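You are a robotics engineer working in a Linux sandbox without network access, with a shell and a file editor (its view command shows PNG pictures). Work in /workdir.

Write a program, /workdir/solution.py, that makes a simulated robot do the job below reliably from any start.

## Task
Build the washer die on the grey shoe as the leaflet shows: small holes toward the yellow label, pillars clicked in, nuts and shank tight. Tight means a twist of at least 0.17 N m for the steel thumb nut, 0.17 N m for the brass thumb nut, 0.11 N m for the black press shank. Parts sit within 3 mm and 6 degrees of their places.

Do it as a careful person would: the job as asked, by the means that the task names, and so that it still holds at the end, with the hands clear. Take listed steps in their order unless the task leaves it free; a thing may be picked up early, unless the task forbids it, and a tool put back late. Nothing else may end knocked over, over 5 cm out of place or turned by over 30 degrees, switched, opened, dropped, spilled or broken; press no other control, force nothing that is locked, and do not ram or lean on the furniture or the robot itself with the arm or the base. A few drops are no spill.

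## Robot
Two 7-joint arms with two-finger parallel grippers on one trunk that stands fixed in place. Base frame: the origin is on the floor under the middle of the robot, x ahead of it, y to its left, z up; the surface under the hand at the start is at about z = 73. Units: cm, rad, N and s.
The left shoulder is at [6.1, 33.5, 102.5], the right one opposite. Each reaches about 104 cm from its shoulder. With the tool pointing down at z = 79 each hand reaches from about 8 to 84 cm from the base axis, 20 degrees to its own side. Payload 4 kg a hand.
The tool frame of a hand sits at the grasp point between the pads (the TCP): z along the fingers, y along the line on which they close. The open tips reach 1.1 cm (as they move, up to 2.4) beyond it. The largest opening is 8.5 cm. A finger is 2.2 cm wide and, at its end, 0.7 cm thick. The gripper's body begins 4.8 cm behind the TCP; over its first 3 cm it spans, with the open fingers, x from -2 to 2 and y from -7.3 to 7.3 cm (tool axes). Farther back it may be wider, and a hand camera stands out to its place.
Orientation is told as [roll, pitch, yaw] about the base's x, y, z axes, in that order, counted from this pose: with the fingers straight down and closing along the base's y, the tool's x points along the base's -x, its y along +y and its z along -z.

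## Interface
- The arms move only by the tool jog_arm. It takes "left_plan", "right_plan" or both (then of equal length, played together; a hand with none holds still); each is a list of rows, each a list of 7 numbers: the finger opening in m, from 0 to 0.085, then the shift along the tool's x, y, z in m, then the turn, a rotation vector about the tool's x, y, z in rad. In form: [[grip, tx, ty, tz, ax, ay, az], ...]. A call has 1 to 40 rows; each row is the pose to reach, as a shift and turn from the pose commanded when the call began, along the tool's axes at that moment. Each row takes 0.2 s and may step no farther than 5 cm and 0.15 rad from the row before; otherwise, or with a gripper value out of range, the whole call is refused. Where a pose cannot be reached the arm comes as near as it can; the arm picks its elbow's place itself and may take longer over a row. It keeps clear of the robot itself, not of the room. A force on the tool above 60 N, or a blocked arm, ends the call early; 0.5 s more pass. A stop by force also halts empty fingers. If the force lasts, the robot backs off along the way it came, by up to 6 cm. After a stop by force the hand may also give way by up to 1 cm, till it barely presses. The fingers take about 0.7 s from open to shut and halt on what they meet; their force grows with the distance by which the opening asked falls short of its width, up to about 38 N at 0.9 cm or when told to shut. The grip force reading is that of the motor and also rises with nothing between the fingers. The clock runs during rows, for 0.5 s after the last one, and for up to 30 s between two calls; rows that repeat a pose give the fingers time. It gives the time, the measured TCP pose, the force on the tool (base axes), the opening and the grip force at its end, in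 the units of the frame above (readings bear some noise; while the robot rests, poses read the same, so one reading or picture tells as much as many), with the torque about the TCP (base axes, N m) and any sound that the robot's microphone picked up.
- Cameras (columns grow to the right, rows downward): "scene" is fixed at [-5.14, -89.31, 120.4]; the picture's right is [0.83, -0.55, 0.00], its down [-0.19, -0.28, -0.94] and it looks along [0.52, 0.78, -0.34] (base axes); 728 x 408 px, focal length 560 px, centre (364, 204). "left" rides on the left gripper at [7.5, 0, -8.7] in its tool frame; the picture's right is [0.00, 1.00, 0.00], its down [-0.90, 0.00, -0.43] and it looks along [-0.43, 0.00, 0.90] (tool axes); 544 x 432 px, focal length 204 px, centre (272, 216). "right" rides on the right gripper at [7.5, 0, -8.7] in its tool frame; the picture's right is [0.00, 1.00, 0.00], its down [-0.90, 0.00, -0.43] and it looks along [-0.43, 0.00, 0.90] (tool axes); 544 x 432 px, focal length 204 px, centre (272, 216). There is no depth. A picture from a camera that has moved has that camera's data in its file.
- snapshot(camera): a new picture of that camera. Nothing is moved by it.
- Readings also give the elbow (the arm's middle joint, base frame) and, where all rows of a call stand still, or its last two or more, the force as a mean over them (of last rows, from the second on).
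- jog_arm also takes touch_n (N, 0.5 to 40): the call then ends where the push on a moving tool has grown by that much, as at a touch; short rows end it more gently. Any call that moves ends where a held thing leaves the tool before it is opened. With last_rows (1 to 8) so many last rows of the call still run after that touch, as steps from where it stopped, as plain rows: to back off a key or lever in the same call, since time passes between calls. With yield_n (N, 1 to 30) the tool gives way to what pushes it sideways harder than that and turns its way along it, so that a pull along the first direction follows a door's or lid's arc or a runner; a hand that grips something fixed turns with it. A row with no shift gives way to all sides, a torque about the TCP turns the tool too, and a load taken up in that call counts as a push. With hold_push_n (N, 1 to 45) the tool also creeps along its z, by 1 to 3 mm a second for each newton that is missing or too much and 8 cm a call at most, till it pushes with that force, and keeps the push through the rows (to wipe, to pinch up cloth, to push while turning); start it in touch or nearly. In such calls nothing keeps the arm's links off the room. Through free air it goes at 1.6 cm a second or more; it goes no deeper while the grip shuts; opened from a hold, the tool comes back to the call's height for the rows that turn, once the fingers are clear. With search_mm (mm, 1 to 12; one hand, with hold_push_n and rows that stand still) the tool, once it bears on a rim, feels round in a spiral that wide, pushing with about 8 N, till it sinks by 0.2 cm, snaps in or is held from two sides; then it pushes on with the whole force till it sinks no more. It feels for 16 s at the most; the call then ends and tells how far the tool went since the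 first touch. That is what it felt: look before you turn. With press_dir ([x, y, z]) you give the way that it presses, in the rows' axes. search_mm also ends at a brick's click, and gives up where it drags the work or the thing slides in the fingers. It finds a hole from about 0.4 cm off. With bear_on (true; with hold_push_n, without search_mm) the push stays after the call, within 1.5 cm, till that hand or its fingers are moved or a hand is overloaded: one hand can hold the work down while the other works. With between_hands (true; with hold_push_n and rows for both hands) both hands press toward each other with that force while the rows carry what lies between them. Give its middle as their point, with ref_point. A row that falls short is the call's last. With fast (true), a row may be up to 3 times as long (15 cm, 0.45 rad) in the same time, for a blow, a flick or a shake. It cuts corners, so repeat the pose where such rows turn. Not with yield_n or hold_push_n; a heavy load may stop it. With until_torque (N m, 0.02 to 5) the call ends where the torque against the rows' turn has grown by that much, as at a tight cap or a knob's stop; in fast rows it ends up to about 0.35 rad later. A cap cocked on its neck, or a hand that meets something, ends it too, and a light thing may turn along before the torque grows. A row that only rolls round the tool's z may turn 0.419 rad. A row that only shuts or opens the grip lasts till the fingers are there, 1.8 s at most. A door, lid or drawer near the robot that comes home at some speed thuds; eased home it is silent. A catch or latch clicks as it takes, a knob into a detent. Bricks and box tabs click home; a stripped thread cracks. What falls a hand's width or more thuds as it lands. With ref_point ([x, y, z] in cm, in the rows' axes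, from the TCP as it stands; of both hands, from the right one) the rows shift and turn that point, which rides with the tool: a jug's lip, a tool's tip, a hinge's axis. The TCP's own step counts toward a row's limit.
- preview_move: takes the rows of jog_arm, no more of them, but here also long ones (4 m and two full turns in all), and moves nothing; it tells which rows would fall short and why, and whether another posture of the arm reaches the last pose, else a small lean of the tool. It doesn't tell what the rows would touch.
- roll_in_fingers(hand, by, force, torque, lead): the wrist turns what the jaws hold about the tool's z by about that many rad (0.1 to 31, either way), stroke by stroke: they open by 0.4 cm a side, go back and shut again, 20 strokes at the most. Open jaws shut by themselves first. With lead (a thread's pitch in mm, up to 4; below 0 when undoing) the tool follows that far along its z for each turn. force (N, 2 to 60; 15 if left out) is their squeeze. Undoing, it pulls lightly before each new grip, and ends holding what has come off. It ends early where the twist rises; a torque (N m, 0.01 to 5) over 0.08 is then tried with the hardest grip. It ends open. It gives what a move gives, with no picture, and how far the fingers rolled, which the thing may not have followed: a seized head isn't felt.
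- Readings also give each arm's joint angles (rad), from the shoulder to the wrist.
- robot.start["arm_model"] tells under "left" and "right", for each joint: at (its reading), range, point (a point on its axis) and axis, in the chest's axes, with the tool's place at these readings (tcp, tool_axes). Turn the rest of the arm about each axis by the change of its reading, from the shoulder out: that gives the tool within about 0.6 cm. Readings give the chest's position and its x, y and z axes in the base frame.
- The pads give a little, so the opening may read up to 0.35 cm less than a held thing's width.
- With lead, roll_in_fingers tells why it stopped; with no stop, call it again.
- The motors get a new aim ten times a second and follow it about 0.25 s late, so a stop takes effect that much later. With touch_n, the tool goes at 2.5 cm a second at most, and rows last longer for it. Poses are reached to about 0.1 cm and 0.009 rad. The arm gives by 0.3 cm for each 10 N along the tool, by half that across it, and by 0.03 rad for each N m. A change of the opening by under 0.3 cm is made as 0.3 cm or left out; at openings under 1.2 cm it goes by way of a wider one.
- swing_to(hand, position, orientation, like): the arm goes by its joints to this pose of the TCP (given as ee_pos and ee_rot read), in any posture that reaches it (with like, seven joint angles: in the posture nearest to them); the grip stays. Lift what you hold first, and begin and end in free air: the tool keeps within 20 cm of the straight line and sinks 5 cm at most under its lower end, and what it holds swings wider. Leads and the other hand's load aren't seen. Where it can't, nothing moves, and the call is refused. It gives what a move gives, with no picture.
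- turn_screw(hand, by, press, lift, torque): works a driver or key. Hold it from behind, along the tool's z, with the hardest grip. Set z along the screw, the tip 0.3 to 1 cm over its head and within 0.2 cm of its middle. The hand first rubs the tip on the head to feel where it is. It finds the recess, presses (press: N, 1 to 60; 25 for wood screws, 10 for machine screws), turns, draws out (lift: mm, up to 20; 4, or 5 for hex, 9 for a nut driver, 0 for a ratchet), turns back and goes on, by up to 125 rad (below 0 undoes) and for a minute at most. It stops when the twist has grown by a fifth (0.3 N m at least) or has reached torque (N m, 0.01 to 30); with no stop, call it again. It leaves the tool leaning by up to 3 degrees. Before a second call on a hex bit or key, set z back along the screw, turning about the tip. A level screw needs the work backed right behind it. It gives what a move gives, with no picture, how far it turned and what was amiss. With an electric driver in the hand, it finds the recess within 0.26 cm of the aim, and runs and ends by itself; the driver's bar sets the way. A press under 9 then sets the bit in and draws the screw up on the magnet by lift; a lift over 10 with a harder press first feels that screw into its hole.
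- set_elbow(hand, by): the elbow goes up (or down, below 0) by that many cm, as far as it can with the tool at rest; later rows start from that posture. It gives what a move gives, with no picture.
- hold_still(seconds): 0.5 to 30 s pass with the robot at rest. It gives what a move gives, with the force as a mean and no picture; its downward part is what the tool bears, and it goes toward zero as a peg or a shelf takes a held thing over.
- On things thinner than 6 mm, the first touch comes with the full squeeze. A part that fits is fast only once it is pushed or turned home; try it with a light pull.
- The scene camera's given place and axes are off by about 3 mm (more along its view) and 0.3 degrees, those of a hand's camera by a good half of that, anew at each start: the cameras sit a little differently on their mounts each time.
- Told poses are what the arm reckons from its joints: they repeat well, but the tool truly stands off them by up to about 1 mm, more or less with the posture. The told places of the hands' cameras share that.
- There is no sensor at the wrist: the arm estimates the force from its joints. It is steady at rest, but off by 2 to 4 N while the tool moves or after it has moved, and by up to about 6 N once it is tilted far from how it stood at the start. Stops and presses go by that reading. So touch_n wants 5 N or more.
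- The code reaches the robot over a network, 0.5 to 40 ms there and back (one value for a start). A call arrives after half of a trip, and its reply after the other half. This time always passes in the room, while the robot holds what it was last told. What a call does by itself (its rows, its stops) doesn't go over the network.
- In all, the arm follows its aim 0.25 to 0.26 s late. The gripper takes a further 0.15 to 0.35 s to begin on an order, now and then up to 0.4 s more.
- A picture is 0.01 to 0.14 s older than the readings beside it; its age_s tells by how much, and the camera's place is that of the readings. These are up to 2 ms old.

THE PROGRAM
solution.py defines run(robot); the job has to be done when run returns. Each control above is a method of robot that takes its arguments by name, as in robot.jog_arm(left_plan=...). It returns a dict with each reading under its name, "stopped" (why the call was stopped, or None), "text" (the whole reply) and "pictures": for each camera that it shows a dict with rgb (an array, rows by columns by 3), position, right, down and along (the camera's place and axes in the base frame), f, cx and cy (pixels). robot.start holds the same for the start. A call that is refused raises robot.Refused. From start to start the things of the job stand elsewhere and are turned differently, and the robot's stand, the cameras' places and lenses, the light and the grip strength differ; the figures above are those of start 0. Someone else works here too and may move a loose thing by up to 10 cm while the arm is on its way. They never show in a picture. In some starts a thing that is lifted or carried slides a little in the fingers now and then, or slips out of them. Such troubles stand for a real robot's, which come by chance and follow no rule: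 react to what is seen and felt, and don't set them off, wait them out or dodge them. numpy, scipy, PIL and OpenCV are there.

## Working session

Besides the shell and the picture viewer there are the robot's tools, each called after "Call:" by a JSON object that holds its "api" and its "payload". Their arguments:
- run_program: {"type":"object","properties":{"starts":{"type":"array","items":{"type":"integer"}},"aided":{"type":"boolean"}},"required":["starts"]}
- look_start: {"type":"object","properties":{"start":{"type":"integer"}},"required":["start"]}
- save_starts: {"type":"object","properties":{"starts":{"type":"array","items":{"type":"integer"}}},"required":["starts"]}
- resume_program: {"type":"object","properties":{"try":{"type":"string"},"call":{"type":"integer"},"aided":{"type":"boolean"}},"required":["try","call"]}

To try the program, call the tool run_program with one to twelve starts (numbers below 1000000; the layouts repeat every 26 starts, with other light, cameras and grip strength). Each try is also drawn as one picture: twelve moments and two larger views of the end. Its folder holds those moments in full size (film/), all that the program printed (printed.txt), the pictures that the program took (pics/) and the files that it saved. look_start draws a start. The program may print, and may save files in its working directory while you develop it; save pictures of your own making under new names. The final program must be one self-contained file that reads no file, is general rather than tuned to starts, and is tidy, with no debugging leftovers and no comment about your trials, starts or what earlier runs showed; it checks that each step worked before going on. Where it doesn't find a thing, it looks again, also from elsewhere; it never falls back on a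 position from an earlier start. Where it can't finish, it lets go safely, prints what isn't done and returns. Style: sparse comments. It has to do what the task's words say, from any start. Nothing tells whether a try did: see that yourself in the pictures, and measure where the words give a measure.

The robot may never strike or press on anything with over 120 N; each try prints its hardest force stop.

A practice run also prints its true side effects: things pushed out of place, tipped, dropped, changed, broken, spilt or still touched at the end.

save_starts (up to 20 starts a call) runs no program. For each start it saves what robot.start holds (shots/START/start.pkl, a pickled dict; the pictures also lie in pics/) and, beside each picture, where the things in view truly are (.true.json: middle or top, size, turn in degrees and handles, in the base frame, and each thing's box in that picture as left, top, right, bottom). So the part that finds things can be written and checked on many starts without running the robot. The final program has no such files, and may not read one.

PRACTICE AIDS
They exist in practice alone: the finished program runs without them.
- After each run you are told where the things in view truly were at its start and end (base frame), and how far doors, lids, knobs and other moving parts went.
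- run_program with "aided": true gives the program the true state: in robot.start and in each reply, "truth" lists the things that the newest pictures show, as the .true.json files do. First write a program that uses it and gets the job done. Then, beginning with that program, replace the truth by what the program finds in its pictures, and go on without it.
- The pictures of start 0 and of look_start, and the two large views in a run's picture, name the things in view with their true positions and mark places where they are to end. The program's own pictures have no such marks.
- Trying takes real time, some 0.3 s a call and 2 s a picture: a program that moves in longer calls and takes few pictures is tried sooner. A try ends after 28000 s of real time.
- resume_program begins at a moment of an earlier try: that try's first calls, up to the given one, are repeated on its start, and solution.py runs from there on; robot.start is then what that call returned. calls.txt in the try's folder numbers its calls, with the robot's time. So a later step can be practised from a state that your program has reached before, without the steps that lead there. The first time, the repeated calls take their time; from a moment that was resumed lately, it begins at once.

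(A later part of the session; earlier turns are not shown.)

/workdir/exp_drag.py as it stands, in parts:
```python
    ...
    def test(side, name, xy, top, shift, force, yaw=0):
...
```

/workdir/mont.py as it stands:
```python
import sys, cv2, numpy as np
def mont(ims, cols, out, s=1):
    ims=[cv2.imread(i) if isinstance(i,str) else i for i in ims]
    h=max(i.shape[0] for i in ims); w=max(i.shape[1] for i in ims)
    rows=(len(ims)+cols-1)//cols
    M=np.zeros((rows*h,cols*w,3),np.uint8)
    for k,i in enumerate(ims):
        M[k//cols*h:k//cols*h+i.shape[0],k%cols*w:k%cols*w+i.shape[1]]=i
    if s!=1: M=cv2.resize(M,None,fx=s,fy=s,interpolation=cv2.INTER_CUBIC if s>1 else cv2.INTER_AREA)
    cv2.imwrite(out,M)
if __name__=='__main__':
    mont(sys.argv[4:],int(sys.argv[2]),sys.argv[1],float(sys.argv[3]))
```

Call:
{"api": "run_program", "payload": {"starts": [112,113,114,115,116,117,118,119,120,121,122,123], "aided": false}}

```text
start 112: the program ran to its end; ended at 2776 s after 1048 calls; force stops 0; side effects: none; picture: runs/032_start112/film.png
truly, at the start (base frame, cm): steel die plate middle [46.0, -2.3, 73.6], turned -173.0 degrees; small die ring middle [83.8, -42.8, 73.6], turned -132.0 degrees; large die ring middle [95.5, -34.1, 73.6], turned -118.0 degrees; blue stripper plate middle [52.8, 26.9, 73.5], turned 149.0 degrees; long punch plate middle [76.4, 24.7, 75.1], turned -90.0 degrees; green spacer plate middle [49.2, 14.8, 73.4], turned 94.0 degrees; red top plate middle [68.1, 25.8, 73.6], turned -88.0 degrees; small round punch middle [56.0, 2.6, 75.4], turned 12.0 degrees; large round punch middle [88.0, -32.2, 75.4], turned 9.0 degrees; yellow die spring middle [72.1, -5.5, 75.0], turned -27.0 degrees; brass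 guide bush middle [68.3, -48.4, 75.0], turned -2.0 degrees; yellow die spring middle [73.5, -12.6, 75.0], turned -140.0 degrees; brass guide bush middle [74.4, -46.1, 75.0], turned 179.0 degrees; steel thumb nut middle [61.5, -30.5, 74.6], turned 125.0 degrees; brass thumb nut middle [61.8, -53.1, 73.7], turned 26.0 degrees; guide pillar middle [75.0, -20.0, 78.9], turned -90.0 degrees
truly, at the end (base frame, cm): steel die plate middle [62.2, -0.9, 75.8], turned -90.0 degrees; blue stripper plate middle [62.2, -1.0, 76.9], turned -90.0 degrees; long punch plate middle [62.2, -0.9, 81.9], turned -91.0 degrees; green spacer plate middle [62.2, -0.9, 81.4], turned -90.0 degrees; red top plate middle [62.2, -1.0, 82.4], turned -91.0 degrees; large round punch middle [63.1, -1.0, 79.3], turned 11.0 degrees; yellow die spring middle [62.2, -9.0, 77.2], turned -43.0 degrees; brass guide bush middle [62.2, -9.0, 81.2], turned 30.0 degrees; brass guide bush middle [62.2, 7.0, 81.2], turned -16.0 degrees; brass thumb nut middle [62.2, -4.9, 83.7], turned -80.0 degrees; guide pillar middle [62.2, 7.0, 78.6], turned -60.0 degrees; steel thumb nut middle [62.2, -5.0, 78.1], turned -39.0 degrees; brass thumb nut middle [62.3, 3.1, 83.7], turned -141.0 degrees; guide pillar middle [62.2, -9.0, 78.6], turned 0.0 degrees; black press shank middle [62.2, -1.0, 84.6], turned -28.0 degrees; medium anchor nut middle [62.5, 67.4, 74.5], turned -90.0 degrees
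The die is built.

start 113: the program ran to its end; ended at 2312 s after 803 calls; force stops 0; side effects: none; picture: runs/032_start113/film.png
truly, at the start (base frame, cm): steel die plate middle [41.7, 5.7, 73.6], turned 80.0 degrees; small die ring middle [66.0, -34.7, 74.5], turned 18.0 degrees; large die ring middle [66.2, -2.4, 73.6], turned -30.0 degrees; blue stripper plate middle [39.5, 24.4, 73.5], turned 108.0 degrees; long punch plate middle [68.1, 28.1, 75.1], turned -84.0 degrees; green spacer plate middle [69.4, 10.6, 73.4], turned -81.0 degrees; red top plate middle [50.1, 45.2, 73.6], turned 22.0 degrees; small round punch middle [70.7, -3.9, 75.4], turned -135.0 degrees; large round punch middle [54.6, -38.4, 76.3], turned -52.0 degrees; yellow die spring middle [68.0, 10.7, 75.8], turned -121.0 degrees; brass guide bush middle [41.7, -25.5, 75.0], turned 119.0 degrees; yellow die spring middle [65.6, -8.6, 75.0], turned -53.0 degrees; brass guide bush middle [78.9, -15.3, 75.0], turned -87.0 degrees; steel thumb nut middle [52.9, -15.2, 74.6], turned -55.0 degrees; brass thumb nut middle [72.7, -8.4, 73.7], turned -153.0 degrees; guide pillar middle [70.0, -15.0, 78.9], turned -90.0 degrees
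truly, at the end (base frame, cm): steel die plate middle [57.2, 4.0, 75.8], turned -90.0 degrees; blue stripper plate middle [57.2, 4.0, 76.9], turned -90.0 degrees; long punch plate middle [57.3, 4.0, 81.9], turned -90.0 degrees; green spacer plate middle [57.2, 4.0, 81.4], turned -90.0 degrees; red top plate middle [57.3, 4.0, 82.4], turned -90.0 degrees; large round punch middle [58.2, 4.0, 79.3], turned 34.0 degrees; yellow die spring middle [57.3, -4.0, 77.2], turned -150.0 degrees; brass guide bush middle [57.2, -4.0, 81.2], turned 15.0 degrees; yellow die spring middle [57.2, 12.0, 77.2], turned 66.0 degrees; brass guide bush middle [57.2, 12.0, 81.2], turned -45.0 degrees; brass thumb nut middle [57.3, 0.0, 83.7], turned -98.0 degrees; guide pillar middle [57.2, 12.0, 78.6], turned -90.0 degrees; brass thumb nut middle [57.3, 8.0, 83.7], turned -150.0 degrees; guide pillar middle [57.2, -4.0, 78.6], turned -15.0 degrees; black press shank middle [57.3, 4.0, 84.6], turned -160.0 degrees; orange washer pack middle [47.0, -73.5, 74.8], turned 0.0 degrees
The die is built.

start 114: the program ran to its end; ended at 2396 s after 856 calls; force stops 0; side effects: none; picture: runs/032_start114/film.png
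truly, at the start (base frame, cm): steel die plate middle [48.9, 14.2, 73.6], turned 149.0 degrees; small die ring middle [50.0, -4.1, 73.6], turned 58.0 degrees; large die ring middle [62.7, -28.6, 74.5], turned -126.0 degrees; blue stripper plate middle [58.7, 45.0, 73.5], turned -38.0 degrees; long punch plate middle [74.0, 37.5, 75.1], turned -99.0 degrees; green spacer plate middle [74.2, 21.0, 73.4], turned 2.0 degrees; red top plate middle [55.6, 31.9, 73.6], turned -19.0 degrees; small round punch middle [56.5, 6.6, 75.4], turned -50.0 degrees; large round punch middle [38.5, -14.0, 75.4], turned -55.0 degrees; yellow die spring middle [70.6, 1.5, 75.0], turned -23.0 degrees; brass guide bush middle [40.9, -24.4, 75.0], turned 138.0 degrees; yellow die spring middle [57.3, -4.3, 74.3], turned 180.0 degrees; brass guide bush middle [48.4, -39.6, 75.0], turned -49.0 degrees; steel thumb nut middle [89.5, -12.6, 73.7], turned -133.0 degrees; brass thumb nut middle [62.7, -11.3, 74.6], turned 109.0 degrees; guide pillar middle [75.0, -10.0, 78.9], turned -90.0 degrees
truly, at the end (base frame, cm): steel die plate middle [62.2, 9.1, 75.8], turned -90.0 degrees; blue stripper plate middle [62.2, 9.0, 76.9], turned -90.0 degrees; long punch plate middle [62.3, 8.9, 81.9], turned -90.0 degrees; green spacer plate middle [62.2, 9.0, 81.4], turned -90.0 degrees; red top plate middle [62.3, 9.0, 82.4], turned 90.0 degrees; small round punch middle [60.9, 9.0, 79.3], turned -51.0 degrees; yellow die spring middle [62.2, 17.1, 77.2], turned -157.0 degrees; brass guide bush middle [62.2, 17.0, 81.2], turned 45.0 degrees; yellow die spring middle [62.2, 1.1, 77.2], turned -40.0 degrees; brass guide bush middle [62.2, 1.0, 81.2], turned -168.0 degrees; steel thumb nut middle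 [62.2, 13.0, 78.1], turned 94.0 degrees; brass thumb nut middle [62.2, 4.9, 83.7], turned -7.0 degrees; guide pillar middle [62.2, 17.0, 78.6], turned -75.0 degrees; steel thumb nut middle [62.2, 5.0, 78.1], turned -24.0 degrees; brass thumb nut middle [62.3, 12.9, 83.7], turned 0.0 degrees; guide pillar middle [62.2, 1.0, 78.6], turned -60.0 degrees
The die is built.

start 115: the program ran to its end; ended at 2257 s after 776 calls; force stops 0; side effects: none; picture: runs/032_start115/film.png
truly, at the start (base frame, cm): steel die plate middle [38.2, 8.1, 73.6], turned -61.0 degrees; small die ring middle [56.8, -43.0, 73.6], turned 58.0 degrees; large die ring middle [82.4, -17.0, 73.6], turned 114.0 degrees; blue stripper plate middle [47.5, 34.9, 73.5], turned -43.0 degrees; long punch plate middle [68.7, 33.5, 75.1], turned 90.0 degrees; green spacer plate middle [68.5, 8.6, 73.4], turned 114.0 degrees; red top plate middle [61.6, 30.2, 73.6], turned -90.0 degrees; small round punch middle [68.2, -46.4, 75.4], turned -150.0 degrees; large round punch middle [39.2, -29.1, 75.4], turned -41.0 degrees; yellow die spring middle [47.4, 10.6, 75.0], turned -172.0 degrees; brass guide bush middle [75.5, -12.4, 75.0], turned 9.0 degrees; yellow die spring middle [59.1, -21.2, 75.9], turned -169.0 degrees; brass guide bush middle [75.3, -25.5, 75.0], turned -155.0 degrees; steel thumb nut middle [46.8, 0.2, 73.7], turned 128.0 degrees; brass thumb nut middle [54.7, -33.0, 74.6], turned 69.0 degrees; guide pillar middle [70.0, -15.0, 78.9], turned -90.0 degrees
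truly, at the end (base frame, cm): steel die plate middle [57.2, 4.0, 75.8], turned -90.0 degrees; blue stripper plate middle [57.2, 4.0, 76.9], turned -90.0 degrees; long punch plate middle [57.2, 4.1, 81.9], turned -90.0 degrees; red top plate middle [57.2, 4.1, 82.4], turned -90.0 degrees; large round punch middle [58.1, 4.0, 79.3], turned -11.0 degrees; brass guide bush middle [57.2, 12.0, 81.2], turned 52.0 degrees; yellow die spring middle [57.2, 12.0, 77.2], turned -140.0 degrees; brass guide bush middle [57.2, -4.0, 81.2], turned 8.0 degrees; guide pillar middle [57.2, 12.0, 78.6], turned 135.0 degrees; brass thumb nut middle [57.3, 8.1, 83.7], turned 97.0 degrees; guide pillar middle [57.2, -4.0, 78.6], turned -89.0 degrees; orange washer pack middle [47.0, -73.5, 74.8], turned 0.0 degrees; die parts board middle [61.2, -25.5, 74.4], turned -90.0 degrees; green anchor pack middle [41.0, -81.5, 74.8], turned 3.0 degrees
The die is built.

start 116: the program ran to its end; ended at 2279 s after 821 calls; force stops 0; side effects: none; picture: runs/032_start116/film.png
truly, at the start (base frame, cm): steel die plate middle [66.1, 7.4, 73.6], turned 104.0 degrees; small die ring middle [70.2, -47.4, 73.6], turned 130.0 degrees; large die ring middle [69.6, -7.0, 73.6], turned 55.0 degrees; blue stripper plate middle [51.0, 42.6, 73.5], turned -133.0 degrees; long punch plate middle [69.8, 24.9, 75.1], turned -94.0 degrees; green spacer plate middle [42.7, 14.6, 73.4], turned -55.0 degrees; red top plate middle [58.6, 24.8, 73.6], turned -95.0 degrees; small round punch middle [46.3, -0.3, 75.4], turned 0.0 degrees; large round punch middle [59.5, -31.3, 76.3], turned 0.0 degrees; yellow die spring middle [50.6, -49.3, 75.0], turned 11.0 degrees; brass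 guide bush middle [48.3, -30.3, 75.0], turned 108.0 degrees; yellow die spring middle [44.5, -6.8, 75.0], turned 49.0 degrees; brass guide bush middle [36.4, -30.6, 75.0], turned 137.0 degrees; steel thumb nut middle [87.2, -24.9, 73.7], turned -101.0 degrees; brass thumb nut middle [40.1, -16.4, 73.7], turned -16.0 degrees; guide pillar middle [70.0, -20.0, 78.9], turned -90.0 degrees
truly, at the end (base frame, cm): steel die plate middle [57.2, -0.9, 75.8], turned -90.0 degrees; blue stripper plate middle [57.2, -0.9, 76.9], turned -90.0 degrees; long punch plate middle [57.2, -0.9, 81.9], turned -90.0 degrees; green spacer plate middle [57.3, -0.9, 81.4], turned -90.0 degrees; red top plate middle [57.2, -0.9, 82.4], turned 90.0 degrees; yellow die spring middle [57.2, 7.1, 77.2], turned 161.0 degrees; brass guide bush middle [57.2, 7.1, 81.2], turned 92.0 degrees; yellow die spring middle [57.2, -8.9, 77.2], turned -70.0 degrees; brass guide bush middle [57.2, -9.0, 81.2], turned -18.0 degrees; brass thumb nut middle [57.2, -4.9, 83.7], turned 61.0 degrees; guide pillar middle [57.2, -9.0, 78.6], turned 30.0 degrees; brass thumb nut middle [57.2, 3.1, 83.7], turned 80.0 degrees; guide pillar middle [57.2, 7.0, 78.6], turned -120.0 degrees; black press shank middle [57.2, -0.9, 84.6], turned -105.0 degrees; medium anchor nut middle [57.5, 67.4, 74.5], turned -90.0 degrees; die parts board middle [61.2, -30.5, 74.4], turned -90.0 degrees
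The die is built.

start 117: the program ran to its end; ended at 2574 s after 932 calls; force stops 0; side effects: none; picture: runs/032_start117/film.png
truly, at the start (base frame, cm): steel die plate middle [46.6, 17.1, 73.6], turned 103.0 degrees; small die ring middle [44.4, 6.4, 73.6], turned 135.0 degrees; large die ring middle [47.3, -6.5, 73.6], turned 177.0 degrees; blue stripper plate middle [46.7, 37.8, 73.5], turned 121.0 degrees; long punch plate middle [77.4, 40.2, 75.1], turned 0.0 degrees; green spacer plate middle [69.3, 9.7, 73.4], turned 98.0 degrees; red top plate middle [59.3, 39.2, 73.6], turned -105.0 degrees; small round punch middle [45.7, -21.1, 75.4], turned -19.0 degrees; large round punch middle [85.2, -13.7, 75.4], turned 40.0 degrees; yellow die spring middle [71.2, 14.2, 75.8], turned -98.0 degrees; brass guide bush middle [63.2, 8.6, 75.0], turned 15.0 degrees; yellow die spring middle [57.7, -5.0, 75.0], turned -27.0 degrees; brass guide bush middle [40.4, 1.8, 75.0], turned 177.0 degrees; steel thumb nut middle [44.0, -13.7, 73.7], turned 158.0 degrees; brass thumb nut middle [58.8, -17.4, 74.6], turned -15.0 degrees; guide pillar middle [71.3, -12.1, 78.9], turned -91.0 degrees
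truly, at the end (base frame, cm): steel die plate middle [57.2, 9.0, 75.8], turned -90.0 degrees; blue stripper plate middle [57.2, 9.0, 76.9], turned -90.0 degrees; long punch plate middle [57.2, 9.0, 81.9], turned -90.0 degrees; green spacer plate middle [57.3, 9.0, 81.4], turned -90.0 degrees; red top plate middle [57.2, 9.0, 82.4], turned 90.0 degrees; yellow die spring middle [57.3, 1.0, 77.2], turned -24.0 degrees; brass guide bush middle [57.2, 17.0, 81.2], turned 180.0 degrees; yellow die spring middle [57.3, 17.0, 77.2], turned -177.0 degrees; brass guide bush middle [57.2, 1.0, 81.2], turned -93.0 degrees; steel thumb nut middle [57.2, 5.0, 78.1], turned -62.0 degrees; brass thumb nut middle [57.2, 5.0, 83.7], turned 139.0 degrees; guide pillar middle [57.2, 17.0, 78.6], turned -167.0 degrees; brass thumb nut middle [57.2, 13.0, 83.7], turned -121.0 degrees; guide pillar middle [57.2, 1.0, 78.6], turned -46.0 degrees; black press shank middle [57.2, 9.0, 84.6], turned -67.0 degrees; orange washer pack middle [47.0, -68.5, 74.8], turned 0.0 degrees
The die is built.

start 118: the program ran to its end; ended at 2261 s after 780 calls; force stops 0; side effects: none; picture: runs/032_start118/film.png
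truly, at the start (base frame, cm): steel die plate middle [49.1, 0.8, 73.6], turned 121.0 degrees; small die ring middle [49.1, -30.1, 73.6], turned -92.0 degrees; large die ring middle [45.9, -13.4, 73.6], turned -118.0 degrees; blue stripper plate middle [46.3, 31.8, 73.5], turned 1.0 degrees; long punch plate middle [71.3, -3.1, 75.1], turned 91.0 degrees; green spacer plate middle [49.2, 20.4, 73.4], turned 126.0 degrees; red top plate middle [65.6, 19.6, 73.6], turned -76.0 degrees; small round punch middle [53.3, -31.8, 75.4], turned -52.0 degrees; large round punch middle [64.3, -45.7, 76.3], turned -63.0 degrees; yellow die spring middle [68.8, -43.1, 75.9], turned 111.0 degrees; brass guide bush middle [85.5, -25.9, 75.0], turned 85.0 degrees; yellow die spring middle [54.5, -14.6, 75.0], turned 104.0 degrees; brass guide bush middle [52.4, -24.6, 74.3], turned 81.0 degrees; steel thumb nut middle [50.8, 5.9, 73.7], turned 123.0 degrees; brass thumb nut middle [59.0, -46.6, 74.6], turned -92.0 degrees; guide pillar middle [76.2, -23.2, 78.9], turned -90.0 degrees
truly, at the end (base frame, cm): steel die plate middle [62.2, -6.0, 75.8], turned -90.0 degrees; blue stripper plate middle [62.2, -6.0, 76.9], turned -90.0 degrees; long punch plate middle [62.2, -6.0, 81.9], turned -90.0 degrees; green spacer plate middle [62.2, -5.9, 81.4], turned -90.0 degrees; red top plate middle [62.2, -6.0, 82.4], turned -90.0 degrees; small round punch middle [60.8, -6.0, 79.3], turned -36.0 degrees; large round punch middle [63.1, -6.0, 79.3], turned 27.0 degrees; yellow die spring middle [62.2, -13.9, 77.2], turned 6.0 degrees; brass guide bush middle [62.2, 2.0, 81.2], turned 160.0 degrees; yellow die spring middle [62.2, 2.1, 77.2], turned 76.0 degrees; brass guide bush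 middle [62.2, -14.0, 81.2], turned 59.0 degrees; steel thumb nut middle [62.2, -10.0, 78.1], turned -60.0 degrees; brass thumb nut middle [62.2, -10.0, 83.7], turned -4.0 degrees; guide pillar middle [62.2, 2.0, 78.6], turned 30.0 degrees; steel thumb nut middle [62.2, -2.0, 78.1], turned 74.0 degrees; brass thumb nut middle [62.2, -2.0, 83.7], turned 36.0 degrees
The die is built.

start 119: the program ran to its end; ended at 2227 s after 776 calls; force stops 0; side effects: none; picture: runs/032_start119/film.png
truly, at the start (base frame, cm): steel die plate middle [38.1, 12.9, 73.6], turned 172.0 degrees; small die ring middle [46.1, 3.8, 73.6], turned -117.0 degrees; large die ring middle [60.7, -33.4, 73.6], turned -86.0 degrees; blue stripper plate middle [43.4, 23.2, 73.5], turned 3.0 degrees; long punch plate middle [71.8, 38.5, 75.1], turned -89.0 degrees; green spacer plate middle [67.7, 16.8, 73.4], turned 74.0 degrees; red top plate middle [44.9, 36.8, 73.6], turned -170.0 degrees; small round punch middle [83.1, -5.6, 75.4], turned -136.0 degrees; large round punch middle [52.8, -17.7, 76.3], turned -118.0 degrees; yellow die spring middle [37.8, 0.5, 75.0], turned 62.0 degrees; brass guide bush middle [71.0, 4.7, 75.0], turned -145.0 degrees; yellow die spring middle [65.6, -22.9, 75.9], turned 112.0 degrees; brass guide bush middle [32.2, -19.5, 75.0], turned -3.0 degrees; steel thumb nut middle [46.5, -13.1, 73.7], turned 118.0 degrees; brass thumb nut middle [67.8, 18.4, 74.5], turned 51.0 degrees; guide pillar middle [70.0, -5.0, 78.9], turned -90.0 degrees
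truly, at the end (base frame, cm): steel die plate middle [57.2, 14.0, 75.8], turned -90.0 degrees; blue stripper plate middle [57.2, 14.0, 76.9], turned -90.0 degrees; long punch plate middle [57.2, 14.1, 81.9], turned -91.0 degrees; green spacer plate middle [57.2, 14.1, 81.4], turned -91.0 degrees; red top plate middle [57.2, 14.0, 82.4], turned -90.0 degrees; small round punch middle [55.8, 14.1, 79.3], turned -169.0 degrees; yellow die spring middle [57.2, 6.0, 77.2], turned -59.0 degrees; brass guide bush middle [57.2, 22.0, 81.2], turned 123.0 degrees; yellow die spring middle [57.2, 22.0, 77.2], turned 3.0 degrees; brass guide bush middle [57.2, 6.0, 81.2], turned 44.0 degrees; steel thumb nut middle [57.2, 18.0, 78.1], turned 25.0 degrees; brass thumb nut middle [57.1, 10.1, 83.7], turned -51.0 degrees; guide pillar middle [57.2, 22.0, 78.6], turned 120.0 degrees; steel thumb nut middle [57.2, 10.0, 78.1], turned 139.0 degrees; brass thumb nut middle [57.2, 18.1, 83.7], turned -105.0 degrees; guide pillar middle [57.2, 6.0, 78.6], turned -45.0 degrees
The die is built.

start 120: the program ran to its end; ended at 2387 s after 824 calls; force stops 0; side effects: none; picture: runs/032_start120/film.png
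truly, at the start (base frame, cm): steel die plate middle [52.8, 28.7, 73.6], turned -78.0 degrees; small die ring middle [85.0, -13.5, 73.6], turned 114.0 degrees; large die ring middle [53.7, -34.8, 74.1], turned 16.0 degrees; blue stripper plate middle [54.9, 53.3, 73.5], turned -174.0 degrees; long punch plate middle [37.5, 18.2, 75.1], turned 61.0 degrees; green spacer plate middle [69.6, 16.1, 73.4], turned 88.0 degrees; red top plate middle [66.4, 37.4, 73.6], turned -110.0 degrees; small round punch middle [73.9, -18.2, 75.4], turned -111.0 degrees; large round punch middle [50.7, -8.2, 76.3], turned 149.0 degrees; yellow die spring middle [69.6, 20.9, 75.8], turned -64.0 degrees; brass guide bush middle [64.4, -41.4, 75.0], turned -88.0 degrees; yellow die spring middle [41.4, -21.1, 75.0], turned -88.0 degrees; brass guide bush middle [61.4, -18.0, 75.9], turned 119.0 degrees; steel thumb nut middle [61.6, 20.8, 73.7], turned -58.0 degrees; brass thumb nut middle [73.1, -0.9, 73.7], turned -123.0 degrees; guide pillar middle [70.0, -10.0, 78.9], turned -90.0 degrees
truly, at the end (base frame, cm): steel die plate middle [57.2, 9.0, 75.8], turned -90.0 degrees; blue stripper plate middle [57.2, 9.0, 76.9], turned -90.0 degrees; long punch plate middle [57.2, 9.0, 81.9], turned -90.0 degrees; green spacer plate middle [57.3, 9.0, 81.4], turned -90.0 degrees; red top plate middle [57.3, 9.0, 82.4], turned 90.0 degrees; large round punch middle [58.1, 9.0, 79.3], turned 75.0 degrees; brass guide bush middle [57.2, 1.1, 81.2], turned -89.0 degrees; yellow die spring middle [57.2, 1.0, 77.2], turned -59.0 degrees; brass guide bush middle [57.2, 17.0, 81.2], turned -70.0 degrees; brass thumb nut middle [57.3, 13.0, 83.7], turned -1.0 degrees; guide pillar middle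 [57.2, 17.0, 78.6], turned -150.0 degrees; brass thumb nut middle [57.2, 5.0, 83.7], turned 116.0 degrees; guide pillar middle [57.2, 1.0, 78.6], turned 30.0 degrees; black press shank middle [57.3, 9.0, 84.6], turned -134.0 degrees; orange washer pack middle [47.0, -68.5, 74.8], turned 0.0 degrees; green anchor pack middle [41.0, -76.5, 74.8], turned 3.0 degrees
The die is built.

start 121: the program ran to its end; ended at 2413 s after 865 calls; force stops 0; side effects: none; picture: runs/032_start121/film.png
truly, at the start (base frame, cm): steel die plate middle [44.3, -6.3, 73.6], turned 110.0 degrees; small die ring middle [65.0, -9.3, 73.6], turned 85.0 degrees; large die ring middle [65.7, -21.9, 74.5], turned -12.0 degrees; blue stripper plate middle [44.6, 12.4, 73.5], turned 15.0 degrees; long punch plate middle [68.5, 27.7, 75.1], turned -101.0 degrees; green spacer plate middle [53.5, 30.2, 73.4], turned 81.0 degrees; red top plate middle [45.2, 40.9, 73.6], turned 176.0 degrees; small round punch middle [41.7, -27.5, 75.4], turned -129.0 degrees; large round punch middle [52.0, -10.8, 75.4], turned 78.0 degrees; yellow die spring middle [61.3, 18.9, 75.0], turned -9.0 degrees; brass guide bush middle [76.8, -8.5, 75.0], turned 151.0 degrees; yellow die spring middle [65.2, -42.3, 75.0], turned 65.0 degrees; brass guide bush middle [80.7, -35.6, 75.0], turned 152.0 degrees; steel thumb nut middle [68.2, 6.9, 73.7], turned 69.0 degrees; brass thumb nut middle [87.3, -41.2, 73.7], turned 158.0 degrees; guide pillar middle [70.0, -15.0, 78.9], turned -90.0 degrees
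truly, at the end (base frame, cm): steel die plate middle [57.2, 4.0, 75.8], turned -90.0 degrees; blue stripper plate middle [57.2, 4.0, 76.9], turned -90.0 degrees; long punch plate middle [57.2, 4.0, 81.9], turned -90.0 degrees; green spacer plate middle [57.2, 4.0, 81.4], turned -90.0 degrees; red top plate middle [57.2, 4.0, 82.4], turned -90.0 degrees; large round punch middle [58.2, 4.0, 79.3], turned 140.0 degrees; yellow die spring middle [57.3, -4.0, 77.2], turned -53.0 degrees; brass guide bush middle [57.2, -4.0, 81.2], turned -90.0 degrees; yellow die spring middle [57.2, 12.0, 77.2], turned -11.0 degrees; brass guide bush middle [57.2, 12.0, 81.2], turned -105.0 degrees; brass thumb nut middle [57.2, 0.0, 83.7], turned -97.0 degrees; guide pillar middle [57.2, 12.0, 78.6], turned 30.0 degrees; brass thumb nut middle [57.2, 8.0, 83.7], turned -54.0 degrees; guide pillar middle [57.2, -4.0, 78.6], turned 45.0 degrees; black press shank middle [57.2, 4.0, 84.6], turned -112.0 degrees; orange washer pack middle [47.0, -73.5, 74.8], turned 0.0 degrees
The die is built.

start 122: the program ran to its end; ended at 2301 s after 779 calls; force stops 0; side effects: none; picture: runs/032_start122/film.png
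truly, at the start (base frame, cm): steel die plate middle [53.1, 33.3, 73.6], turned -83.0 degrees; small die ring middle [55.7, -21.9, 74.5], turned -71.0 degrees; large die ring middle [89.9, -20.5, 73.6], turned -31.0 degrees; blue stripper plate middle [52.4, 53.1, 73.5], turned -85.0 degrees; long punch plate middle [67.7, 39.1, 75.1], turned 79.0 degrees; green spacer plate middle [68.2, 8.8, 73.4], turned -16.0 degrees; red top plate middle [36.2, 32.0, 73.6], turned -88.0 degrees; small round punch middle [59.8, -27.0, 76.3], turned -124.0 degrees; large round punch middle [70.1, 7.5, 76.2], turned 68.0 degrees; yellow die spring middle [70.0, -36.0, 75.0], turned -140.0 degrees; brass guide bush middle [37.5, -12.3, 75.0], turned -11.0 degrees; yellow die spring middle [45.6, -2.5, 75.0], turned 176.0 degrees; brass guide bush middle [50.6, -7.5, 75.9], turned -163.0 degrees; steel thumb nut middle [46.7, 2.5, 73.7], turned 170.0 degrees; brass thumb nut middle [52.0, -29.8, 74.2], turned 136.0 degrees; guide pillar middle [70.0, -5.0, 78.9], turned -90.0 degrees
truly, at the end (base frame, cm): long punch plate middle [57.2, 14.0, 81.9], turned -90.0 degrees; red top plate middle [57.2, 14.0, 82.4], turned -90.0 degrees; brass guide bush middle [57.2, 22.0, 81.2], turned -100.0 degrees; brass guide bush middle [57.2, 6.0, 81.2], turned -28.0 degrees; brass thumb nut middle [57.2, 18.0, 83.7], turned -37.0 degrees; guide pillar middle [57.2, 22.0, 78.6], turned 120.0 degrees; brass thumb nut middle [57.2, 10.0, 83.7], turned -158.0 degrees; guide pillar middle [57.2, 6.0, 78.6], turned 101.0 degrees; black press shank middle [57.2, 14.0, 84.6], turned 63.0 degrees; orange washer pack middle [47.0, -63.5, 74.8], turned 0.0 degrees; green anchor pack middle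 [41.0, -71.5, 74.8], turned 3.0 degrees; yellow nut pack middle [53.5, -71.5, 74.8], turned -3.0 degrees
The die is built.

start 123: the program ran to its end; ended at 2461 s after 905 calls; force stops 0; side effects: none; picture: runs/032_start123/film.png
truly, at the start (base frame, cm): steel die plate middle [48.5, 40.0, 73.6], turned 150.0 degrees; small die ring middle [77.1, 10.3, 73.6], turned 67.0 degrees; large die ring middle [68.8, -9.1, 74.5], turned 176.0 degrees; blue stripper plate middle [48.9, 51.3, 73.5], turned -166.0 degrees; long punch plate middle [76.9, 42.0, 75.1], turned -94.0 degrees; green spacer plate middle [53.2, 19.6, 73.4], turned -176.0 degrees; red top plate middle [67.3, 44.7, 73.6], turned 90.0 degrees; small round punch middle [45.7, -0.2, 75.4], turned 93.0 degrees; large round punch middle [46.2, 7.7, 75.4], turned -80.0 degrees; yellow die spring middle [85.7, -8.9, 75.0], turned 90.0 degrees; brass guide bush middle [53.9, 2.1, 75.0], turned -100.0 degrees; yellow die spring middle [67.6, -2.6, 75.2], turned 179.0 degrees; brass guide bush middle [61.8, -27.8, 75.9], turned 9.0 degrees; steel thumb nut middle [88.4, -26.6, 73.7], turned 147.0 degrees; brass thumb nut middle [67.1, -36.7, 73.7], turned 88.0 degrees; guide pillar middle [80.0, -5.0, 78.9], turned -90.0 degrees
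truly, at the end (base frame, cm): steel die plate middle [67.2, 14.0, 75.8], turned -90.0 degrees; blue stripper plate middle [67.2, 14.0, 76.9], turned -90.0 degrees; long punch plate middle [67.2, 14.0, 81.9], turned -90.0 degrees; green spacer plate middle [67.3, 14.0, 81.4], turned -90.0 degrees; red top plate middle [67.3, 14.0, 82.4], turned 90.0 degrees; yellow die spring middle [67.2, 6.0, 77.2], turned 136.0 degrees; brass guide bush middle [67.2, 22.0, 81.2], turned -15.0 degrees; brass guide bush middle [67.2, 6.0, 81.2], turned -97.0 degrees; brass thumb nut middle [67.2, 18.0, 83.7], turned 151.0 degrees; guide pillar middle [67.2, 6.0, 78.6], turned 180.0 degrees; brass thumb nut middle [67.2, 10.0, 83.7], turned -168.0 degrees; guide pillar middle [67.2, 22.0, 78.6], turned -45.0 degrees; black press shank middle [67.3, 14.0, 84.6], turned 18.0 degrees; orange washer pack middle [57.0, -63.5, 74.8], turned 0.0 degrees; green anchor pack middle [51.0, -71.5, 74.8], turned 3.0 degrees
The die is built.
```

```bash
cd /workdir; cat ends.py; ls runs/032_start112 runs/032_start112/film; head -5 runs/032_start112/calls.txt | cut -c1-250; grep -n "roll" runs/032_start112/calls.txt | head -5 | cut -c1-300
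```

```text
import sys,glob,cv2
from mont import mont
ims=[]
for d in sorted(glob.glob(f'/workdir/runs/{sys.argv[1]}_*')):
    f=sorted(glob.glob(d+'/pics/*.png'),key=lambda f:int(f.split('/')[-1].split('_')[0]))[-1]
    im=cv2.resize(cv2.imread(f)[20:300,122:422],(320,298)); cv2.putText(im,d.split('start')[1],(2,14),0,.5,(0,255,0)); ims.append(im)
mont(ims,4,'/workdir/v/a.png')
runs/032_start112:
calls.txt
film
film.png
pics
printed.txt
solution.py

runs/032_start112/film:
00_0s.png
01_49s.png
02_119s.png
03_204s.png
04_375s.png
05_579s.png
06_892s.png
07_1215s.png
08_1497s.png
09_1851s.png
10_2326s.png
11_2776s.png
1 5.3 s swing_to
2 8.8 s swing_to
3 11.2 s swing_to
4 11.2 s snapshot
5 13.3 s swing_to
347:347 771.4 s roll_in_fingers
349:349 843.7 s roll_in_fingers
351:351 881.6 s roll_in_fingers
390:390 1017.5 s roll_in_fingers
392:392 1089.4 s roll_in_fingers
```

View /workdir/runs/032_start112/film.png

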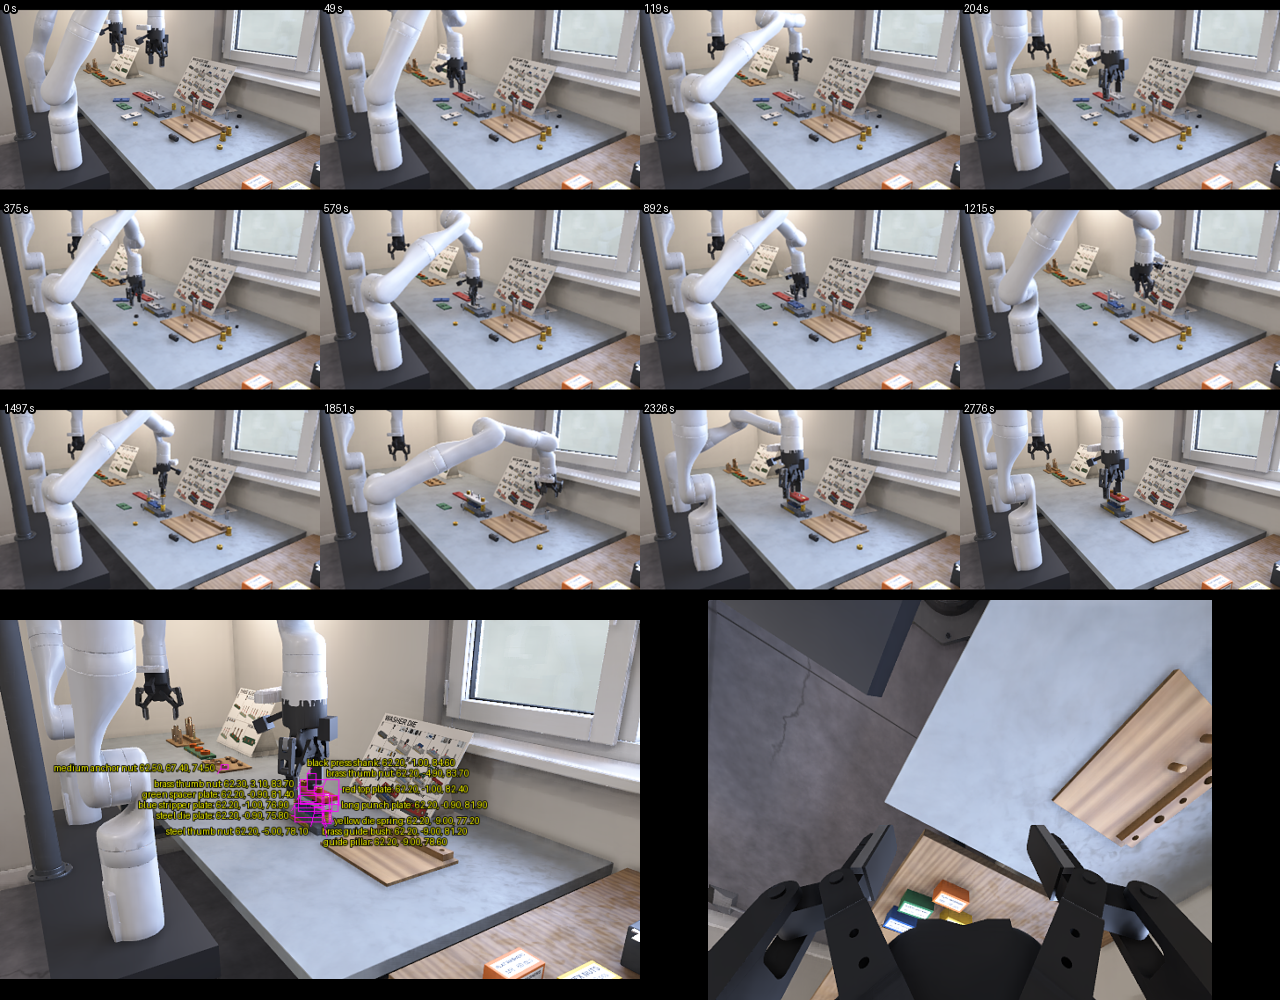

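```bash
cd /workdir && python3 ends.py 032; for d in runs/032_*; do echo -n "${d##*start}: "; awk '{if($4=="roll_in_fingers"){printf "%s%.0f", ($1-p>4?" | ":" "), $2-t; p=$1} t=$2}' $d/calls.txt; echo; done
```

```text
112:  | 72 71 37 | 64 71 38 | 62 71 48 | 63 71 37 | 60 38
113:  | 64 72 38 | 61 72 49 | 62 74 48 | 62 72 40 | 64 36
114:  | 62 71 48 | 60 72 50 | 61 72 48 | 60 70 50 | 62 37
115:  | 63 72 38 | 72 72 38 | 61 72 51 | 62 71 49 | 63 36
116:  | 59 72 51 | 64 72 38 | 62 71 50 | 64 72 39 | 65 26
117:  | 62 71 50 | 62 72 50 | 66 60 52 | 72 71 38 | 64 26
118:  | 60 71 50 | 64 71 37 | 62 72 39 | 64 72 37 | 60 39
119:  | 62 71 48 | 61 71 58 | 62 72 48 | 61 72 48 | 62 38
120:  | 59 71 52 | 72 72 38 | 61 72 51 | 71 71 39 | 63 26
121:  | 59 71 51 | 61 72 39 | 62 71 48 | 62 72 40 | 64 26
122:  | 64 71 37 | 61 70 50 | 71 71 38 | 61 71 50 | 63 37
123:  | 61 72 48 | 62 71 48 | 62 71 48 | 61 71 50 | 63 38
```

View /workdir/v/a.png

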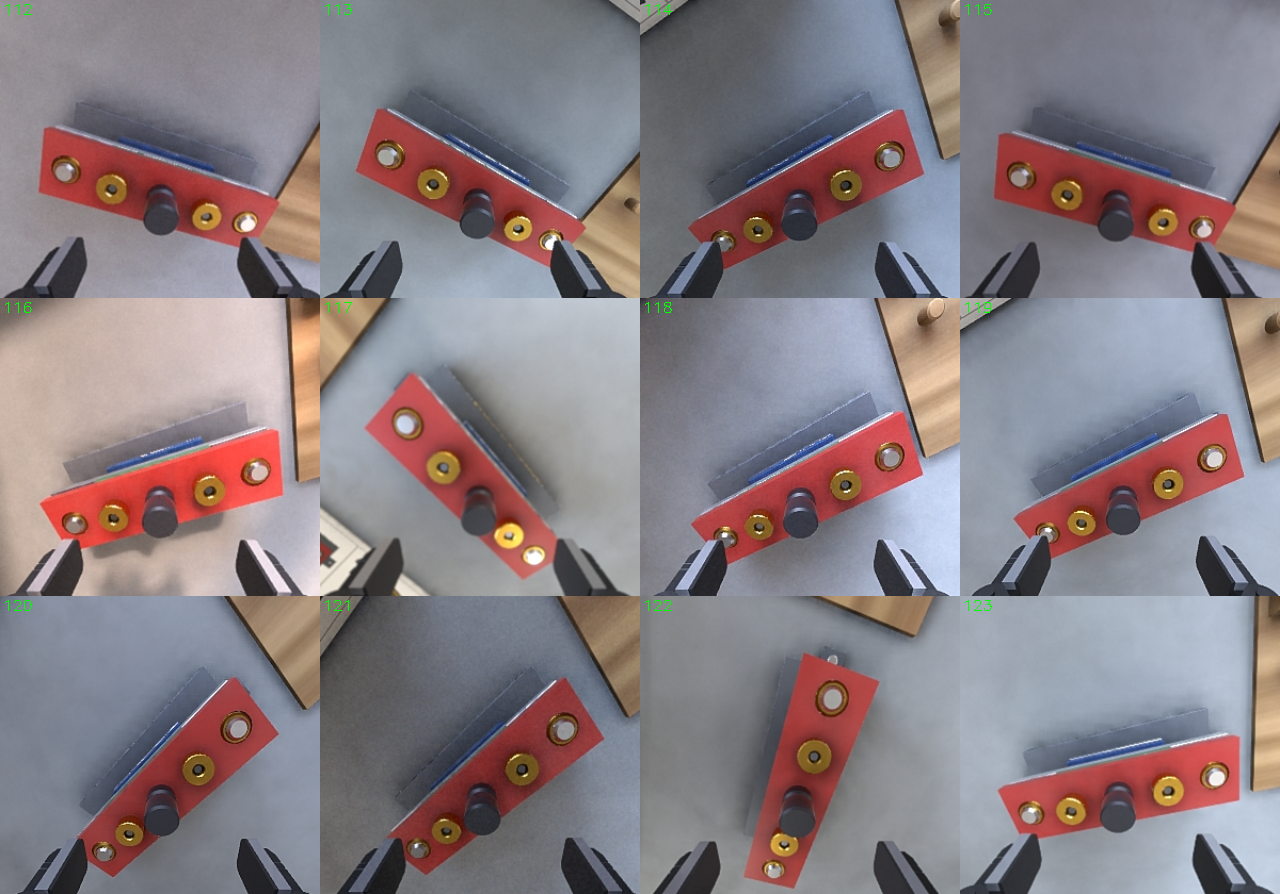

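```bash
cd /workdir && cat > mid.py <<'E'
import sys,glob,cv2,numpy as np
from mont import mont
A=[];B=[]
for d in sorted(glob.glob(f'/workdir/runs/{sys.argv[1]}_*')):
    fs=sorted(glob.glob(d+'/pics/*.png'),key=lambda f:int(f.split('/')[-1].split('_')[0]))
    calls=[l.split() for l in open(d+'/calls.txt')]
    s=''.join({'snapshot':'S','swing_to':'w','jog_arm':'j','roll_in_fingers':'R'}[c[3]] for c in calls)
    snaps=[i for i,c in enumerate(s) if c=='S']
    fs=fs[-len(snaps):]
    # runs of >=4 looks with few jogs between
    eps=[];cur=[0]
    for k in range(1,len(snaps)):
        if s[snaps[k-1]:snaps[k]].count('j')<=3: cur.append(k)
        else:
            if len(cur)>=3: eps.append((cur[0],cur[-1],float(calls[snaps[cur[0]]][1])))
            cur=[k]
    print(d[-3:],len(snaps),eps)
    k0=eps[0][1]
    def first(test,k0):
        for k in range(k0,len(fs)):
            im=cv2.imread(fs[k])[150:260,222:322].astype(float); b,g,r=np.moveaxis(im,2,0)
            if test(r,g,b).mean()>.25: return k
    kb=first(lambda r,g,b:(b>1.7*r)&(b>1.25*g),k0); kg=first(lambda r,g,b:(g>1.35*r)&(g>1.1*b),kb+20)
    for k,L in((kb,A),(kg,B)):
        im=cv2.resize(cv2.imread(fs[k-1])[70:290,152:392],(320,293)); cv2.putText(im,d[-3:]+f' {k-1}',(2,14),0,.5,(0,255,0)); L.append(im)
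mont(A,4,'/workdir/v/a.png');mont(B,4,'/workdir/v/b.png')
E
python3 mid.py 032
```

```text
112 182 [(0, 48, 11.2), (49, 57, 290.6), (61, 66, 386.8), (67, 72, 425.6), (80, 86, 637.5), (102, 107, 1288.2), (124, 127, 1661.1), (128, 131, 1690.7), (132, 140, 1730.0), (143, 146, 1866.8), (155, 162, 2093.8), (165, 172, 2151.1)]
113 144 [(0, 47, 11.2), (48, 55, 305.7), (64, 70, 489.2), (97, 101, 1270.8), (110, 119, 1575.5), (120, 128, 1635.2), (130, 137, 1888.5)]
114 144 [(0, 47, 9.3), (48, 57, 290.4), (64, 70, 454.2), (100, 105, 1393.8), (114, 123, 1628.2), (124, 130, 1665.4)]
115 145 [(0, 45, 10.8), (46, 53, 286.4), (63, 69, 548.8), (88, 93, 1221.4), (100, 110, 1373.9), (117, 126, 1581.2), (127, 135, 1623.0)]
116 145 [(0, 45, 9.8), (46, 54, 262.6), (63, 71, 434.7), (98, 104, 1327.3), (113, 123, 1558.9), (124, 132, 1616.5)]
117 162 [(0, 47, 11.3), (48, 56, 310.2), (65, 68, 468.3), (69, 77, 503.2), (78, 83, 538.9), (94, 99, 1179.2), (115, 119, 1493.2), (129, 137, 1829.3), (140, 148, 1885.3), (155, 158, 2380.8)]
118 151 [(0, 47, 10.4), (48, 57, 305.8), (58, 63, 325.9), (70, 76, 522.6), (106, 114, 1441.8), (123, 132, 1581.7), (133, 141, 1622.0)]
119 142 [(0, 45, 11.2), (46, 55, 273.6), (62, 68, 451.4), (95, 103, 1258.7), (113, 122, 1479.6), (123, 130, 1518.8)]
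120 145 [(0, 46, 10.0), (47, 55, 336.8), (56, 61, 357.1), (69, 77, 581.4), (102, 106, 1380.2), (115, 123, 1651.2), (126, 134, 1707.1)]
121 153 [(0, 48, 11.1), (49, 56, 306.2), (59, 62, 361.3), (64, 68, 455.6), (75, 81, 652.8), (108, 113, 1433.5), (122, 131, 1672.4), (132, 139, 1712.0)]
122 151 [(0, 46, 24.5), (47, 52, 336.8), (53, 62, 378.1), (70, 76, 600.2), (103, 113, 1419.3), (120, 129, 1580.8), (130, 137, 1613.8), (141, 144, 1876.7)]
123 153 [(0, 47, 24.8), (48, 57, 286.5), (68, 75, 522.9), (106, 111, 1450.1), (120, 129, 1675.5), (132, 139, 1722.1)]
```

View /workdir/v/a.png

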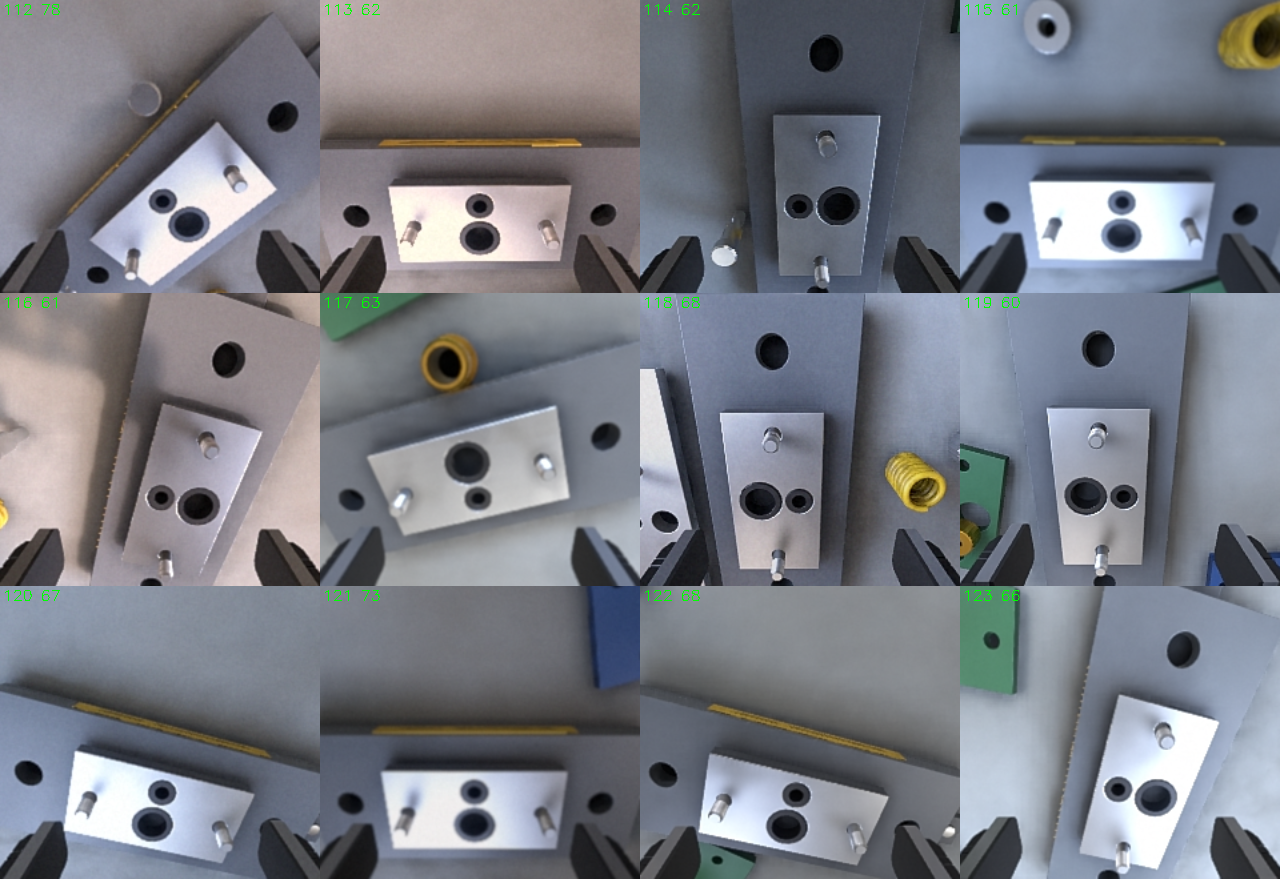

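View /workdir/v/b.png

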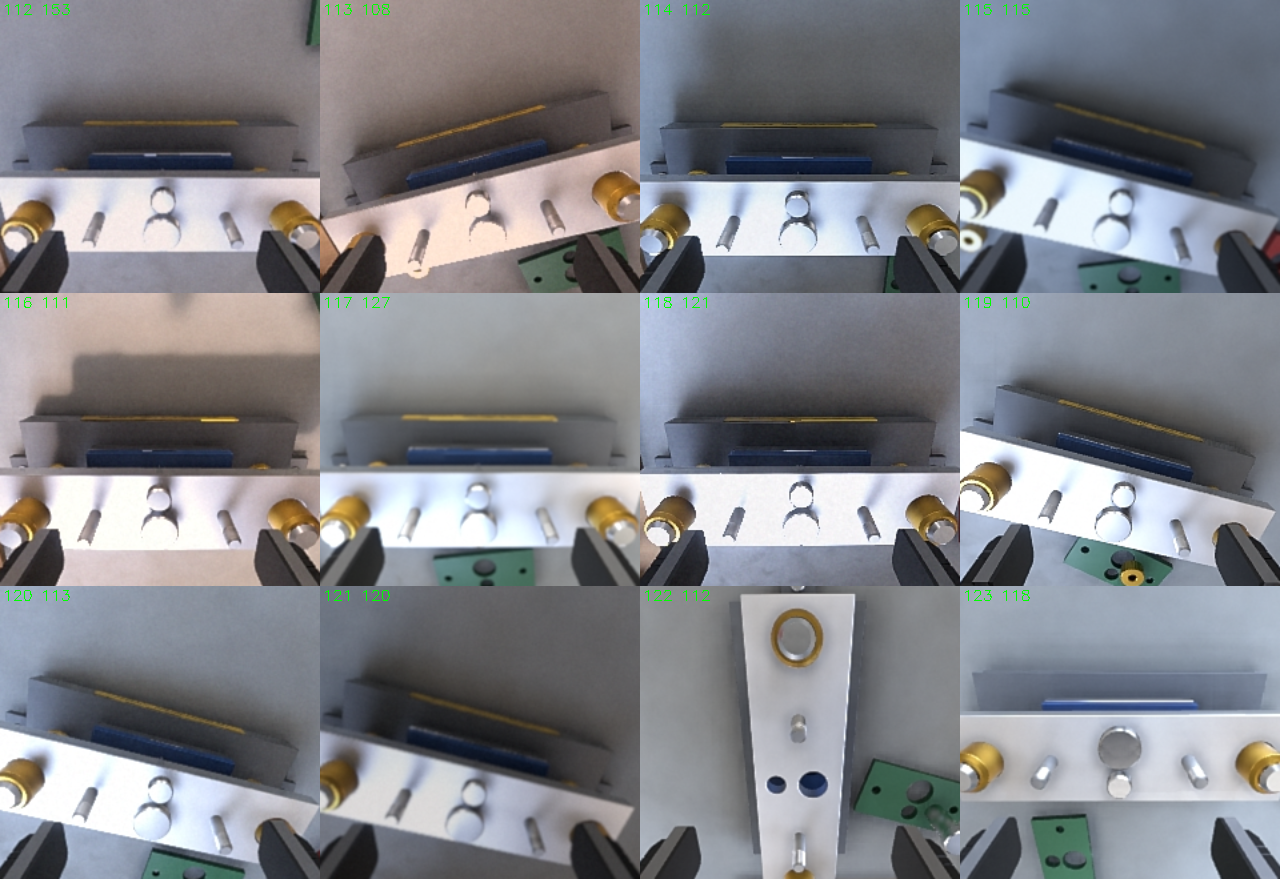

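```bash
cd /workdir && cat > rng.py <<'E'
import sys,glob,cv2
from mont import mont
L=[]
for a in sys.argv[3:]:
    s,r=a.split(':'); i,j=map(int,r.split('-'))
    d=f'/workdir/runs/{sys.argv[1]}_start{s}'
    n=sum('snapshot' in l for l in open(d+'/calls.txt'))
    fs=sorted(glob.glob(d+'/pics/*.png'),key=lambda f:int(f.split('/')[-1].split('_')[0]))[-n:]
    for k in range(i,j+1):
        im=cv2.resize(cv2.imread(fs[k])[50:330,122:422],(200,187),interpolation=cv2.INTER_AREA); cv2.putText(im,f'{s} {k}',(2,14),0,.5,(0,255,0)); L.append(im)
mont(L,8,f'/workdir/v/{sys.argv[2]}.png')
E
python3 rng.py 032 a 112:58-77 112:100-109 112:122-131 112:141-148; python3 rng.py 032 b 122:117-119 117:64-74 117:92-101 117:153-160 115:86-95 122:139-144;  python3 rng.py 032 c 118:47-60 120:46-57 121:57-70 122:46-53
```

```text
(no output)
```

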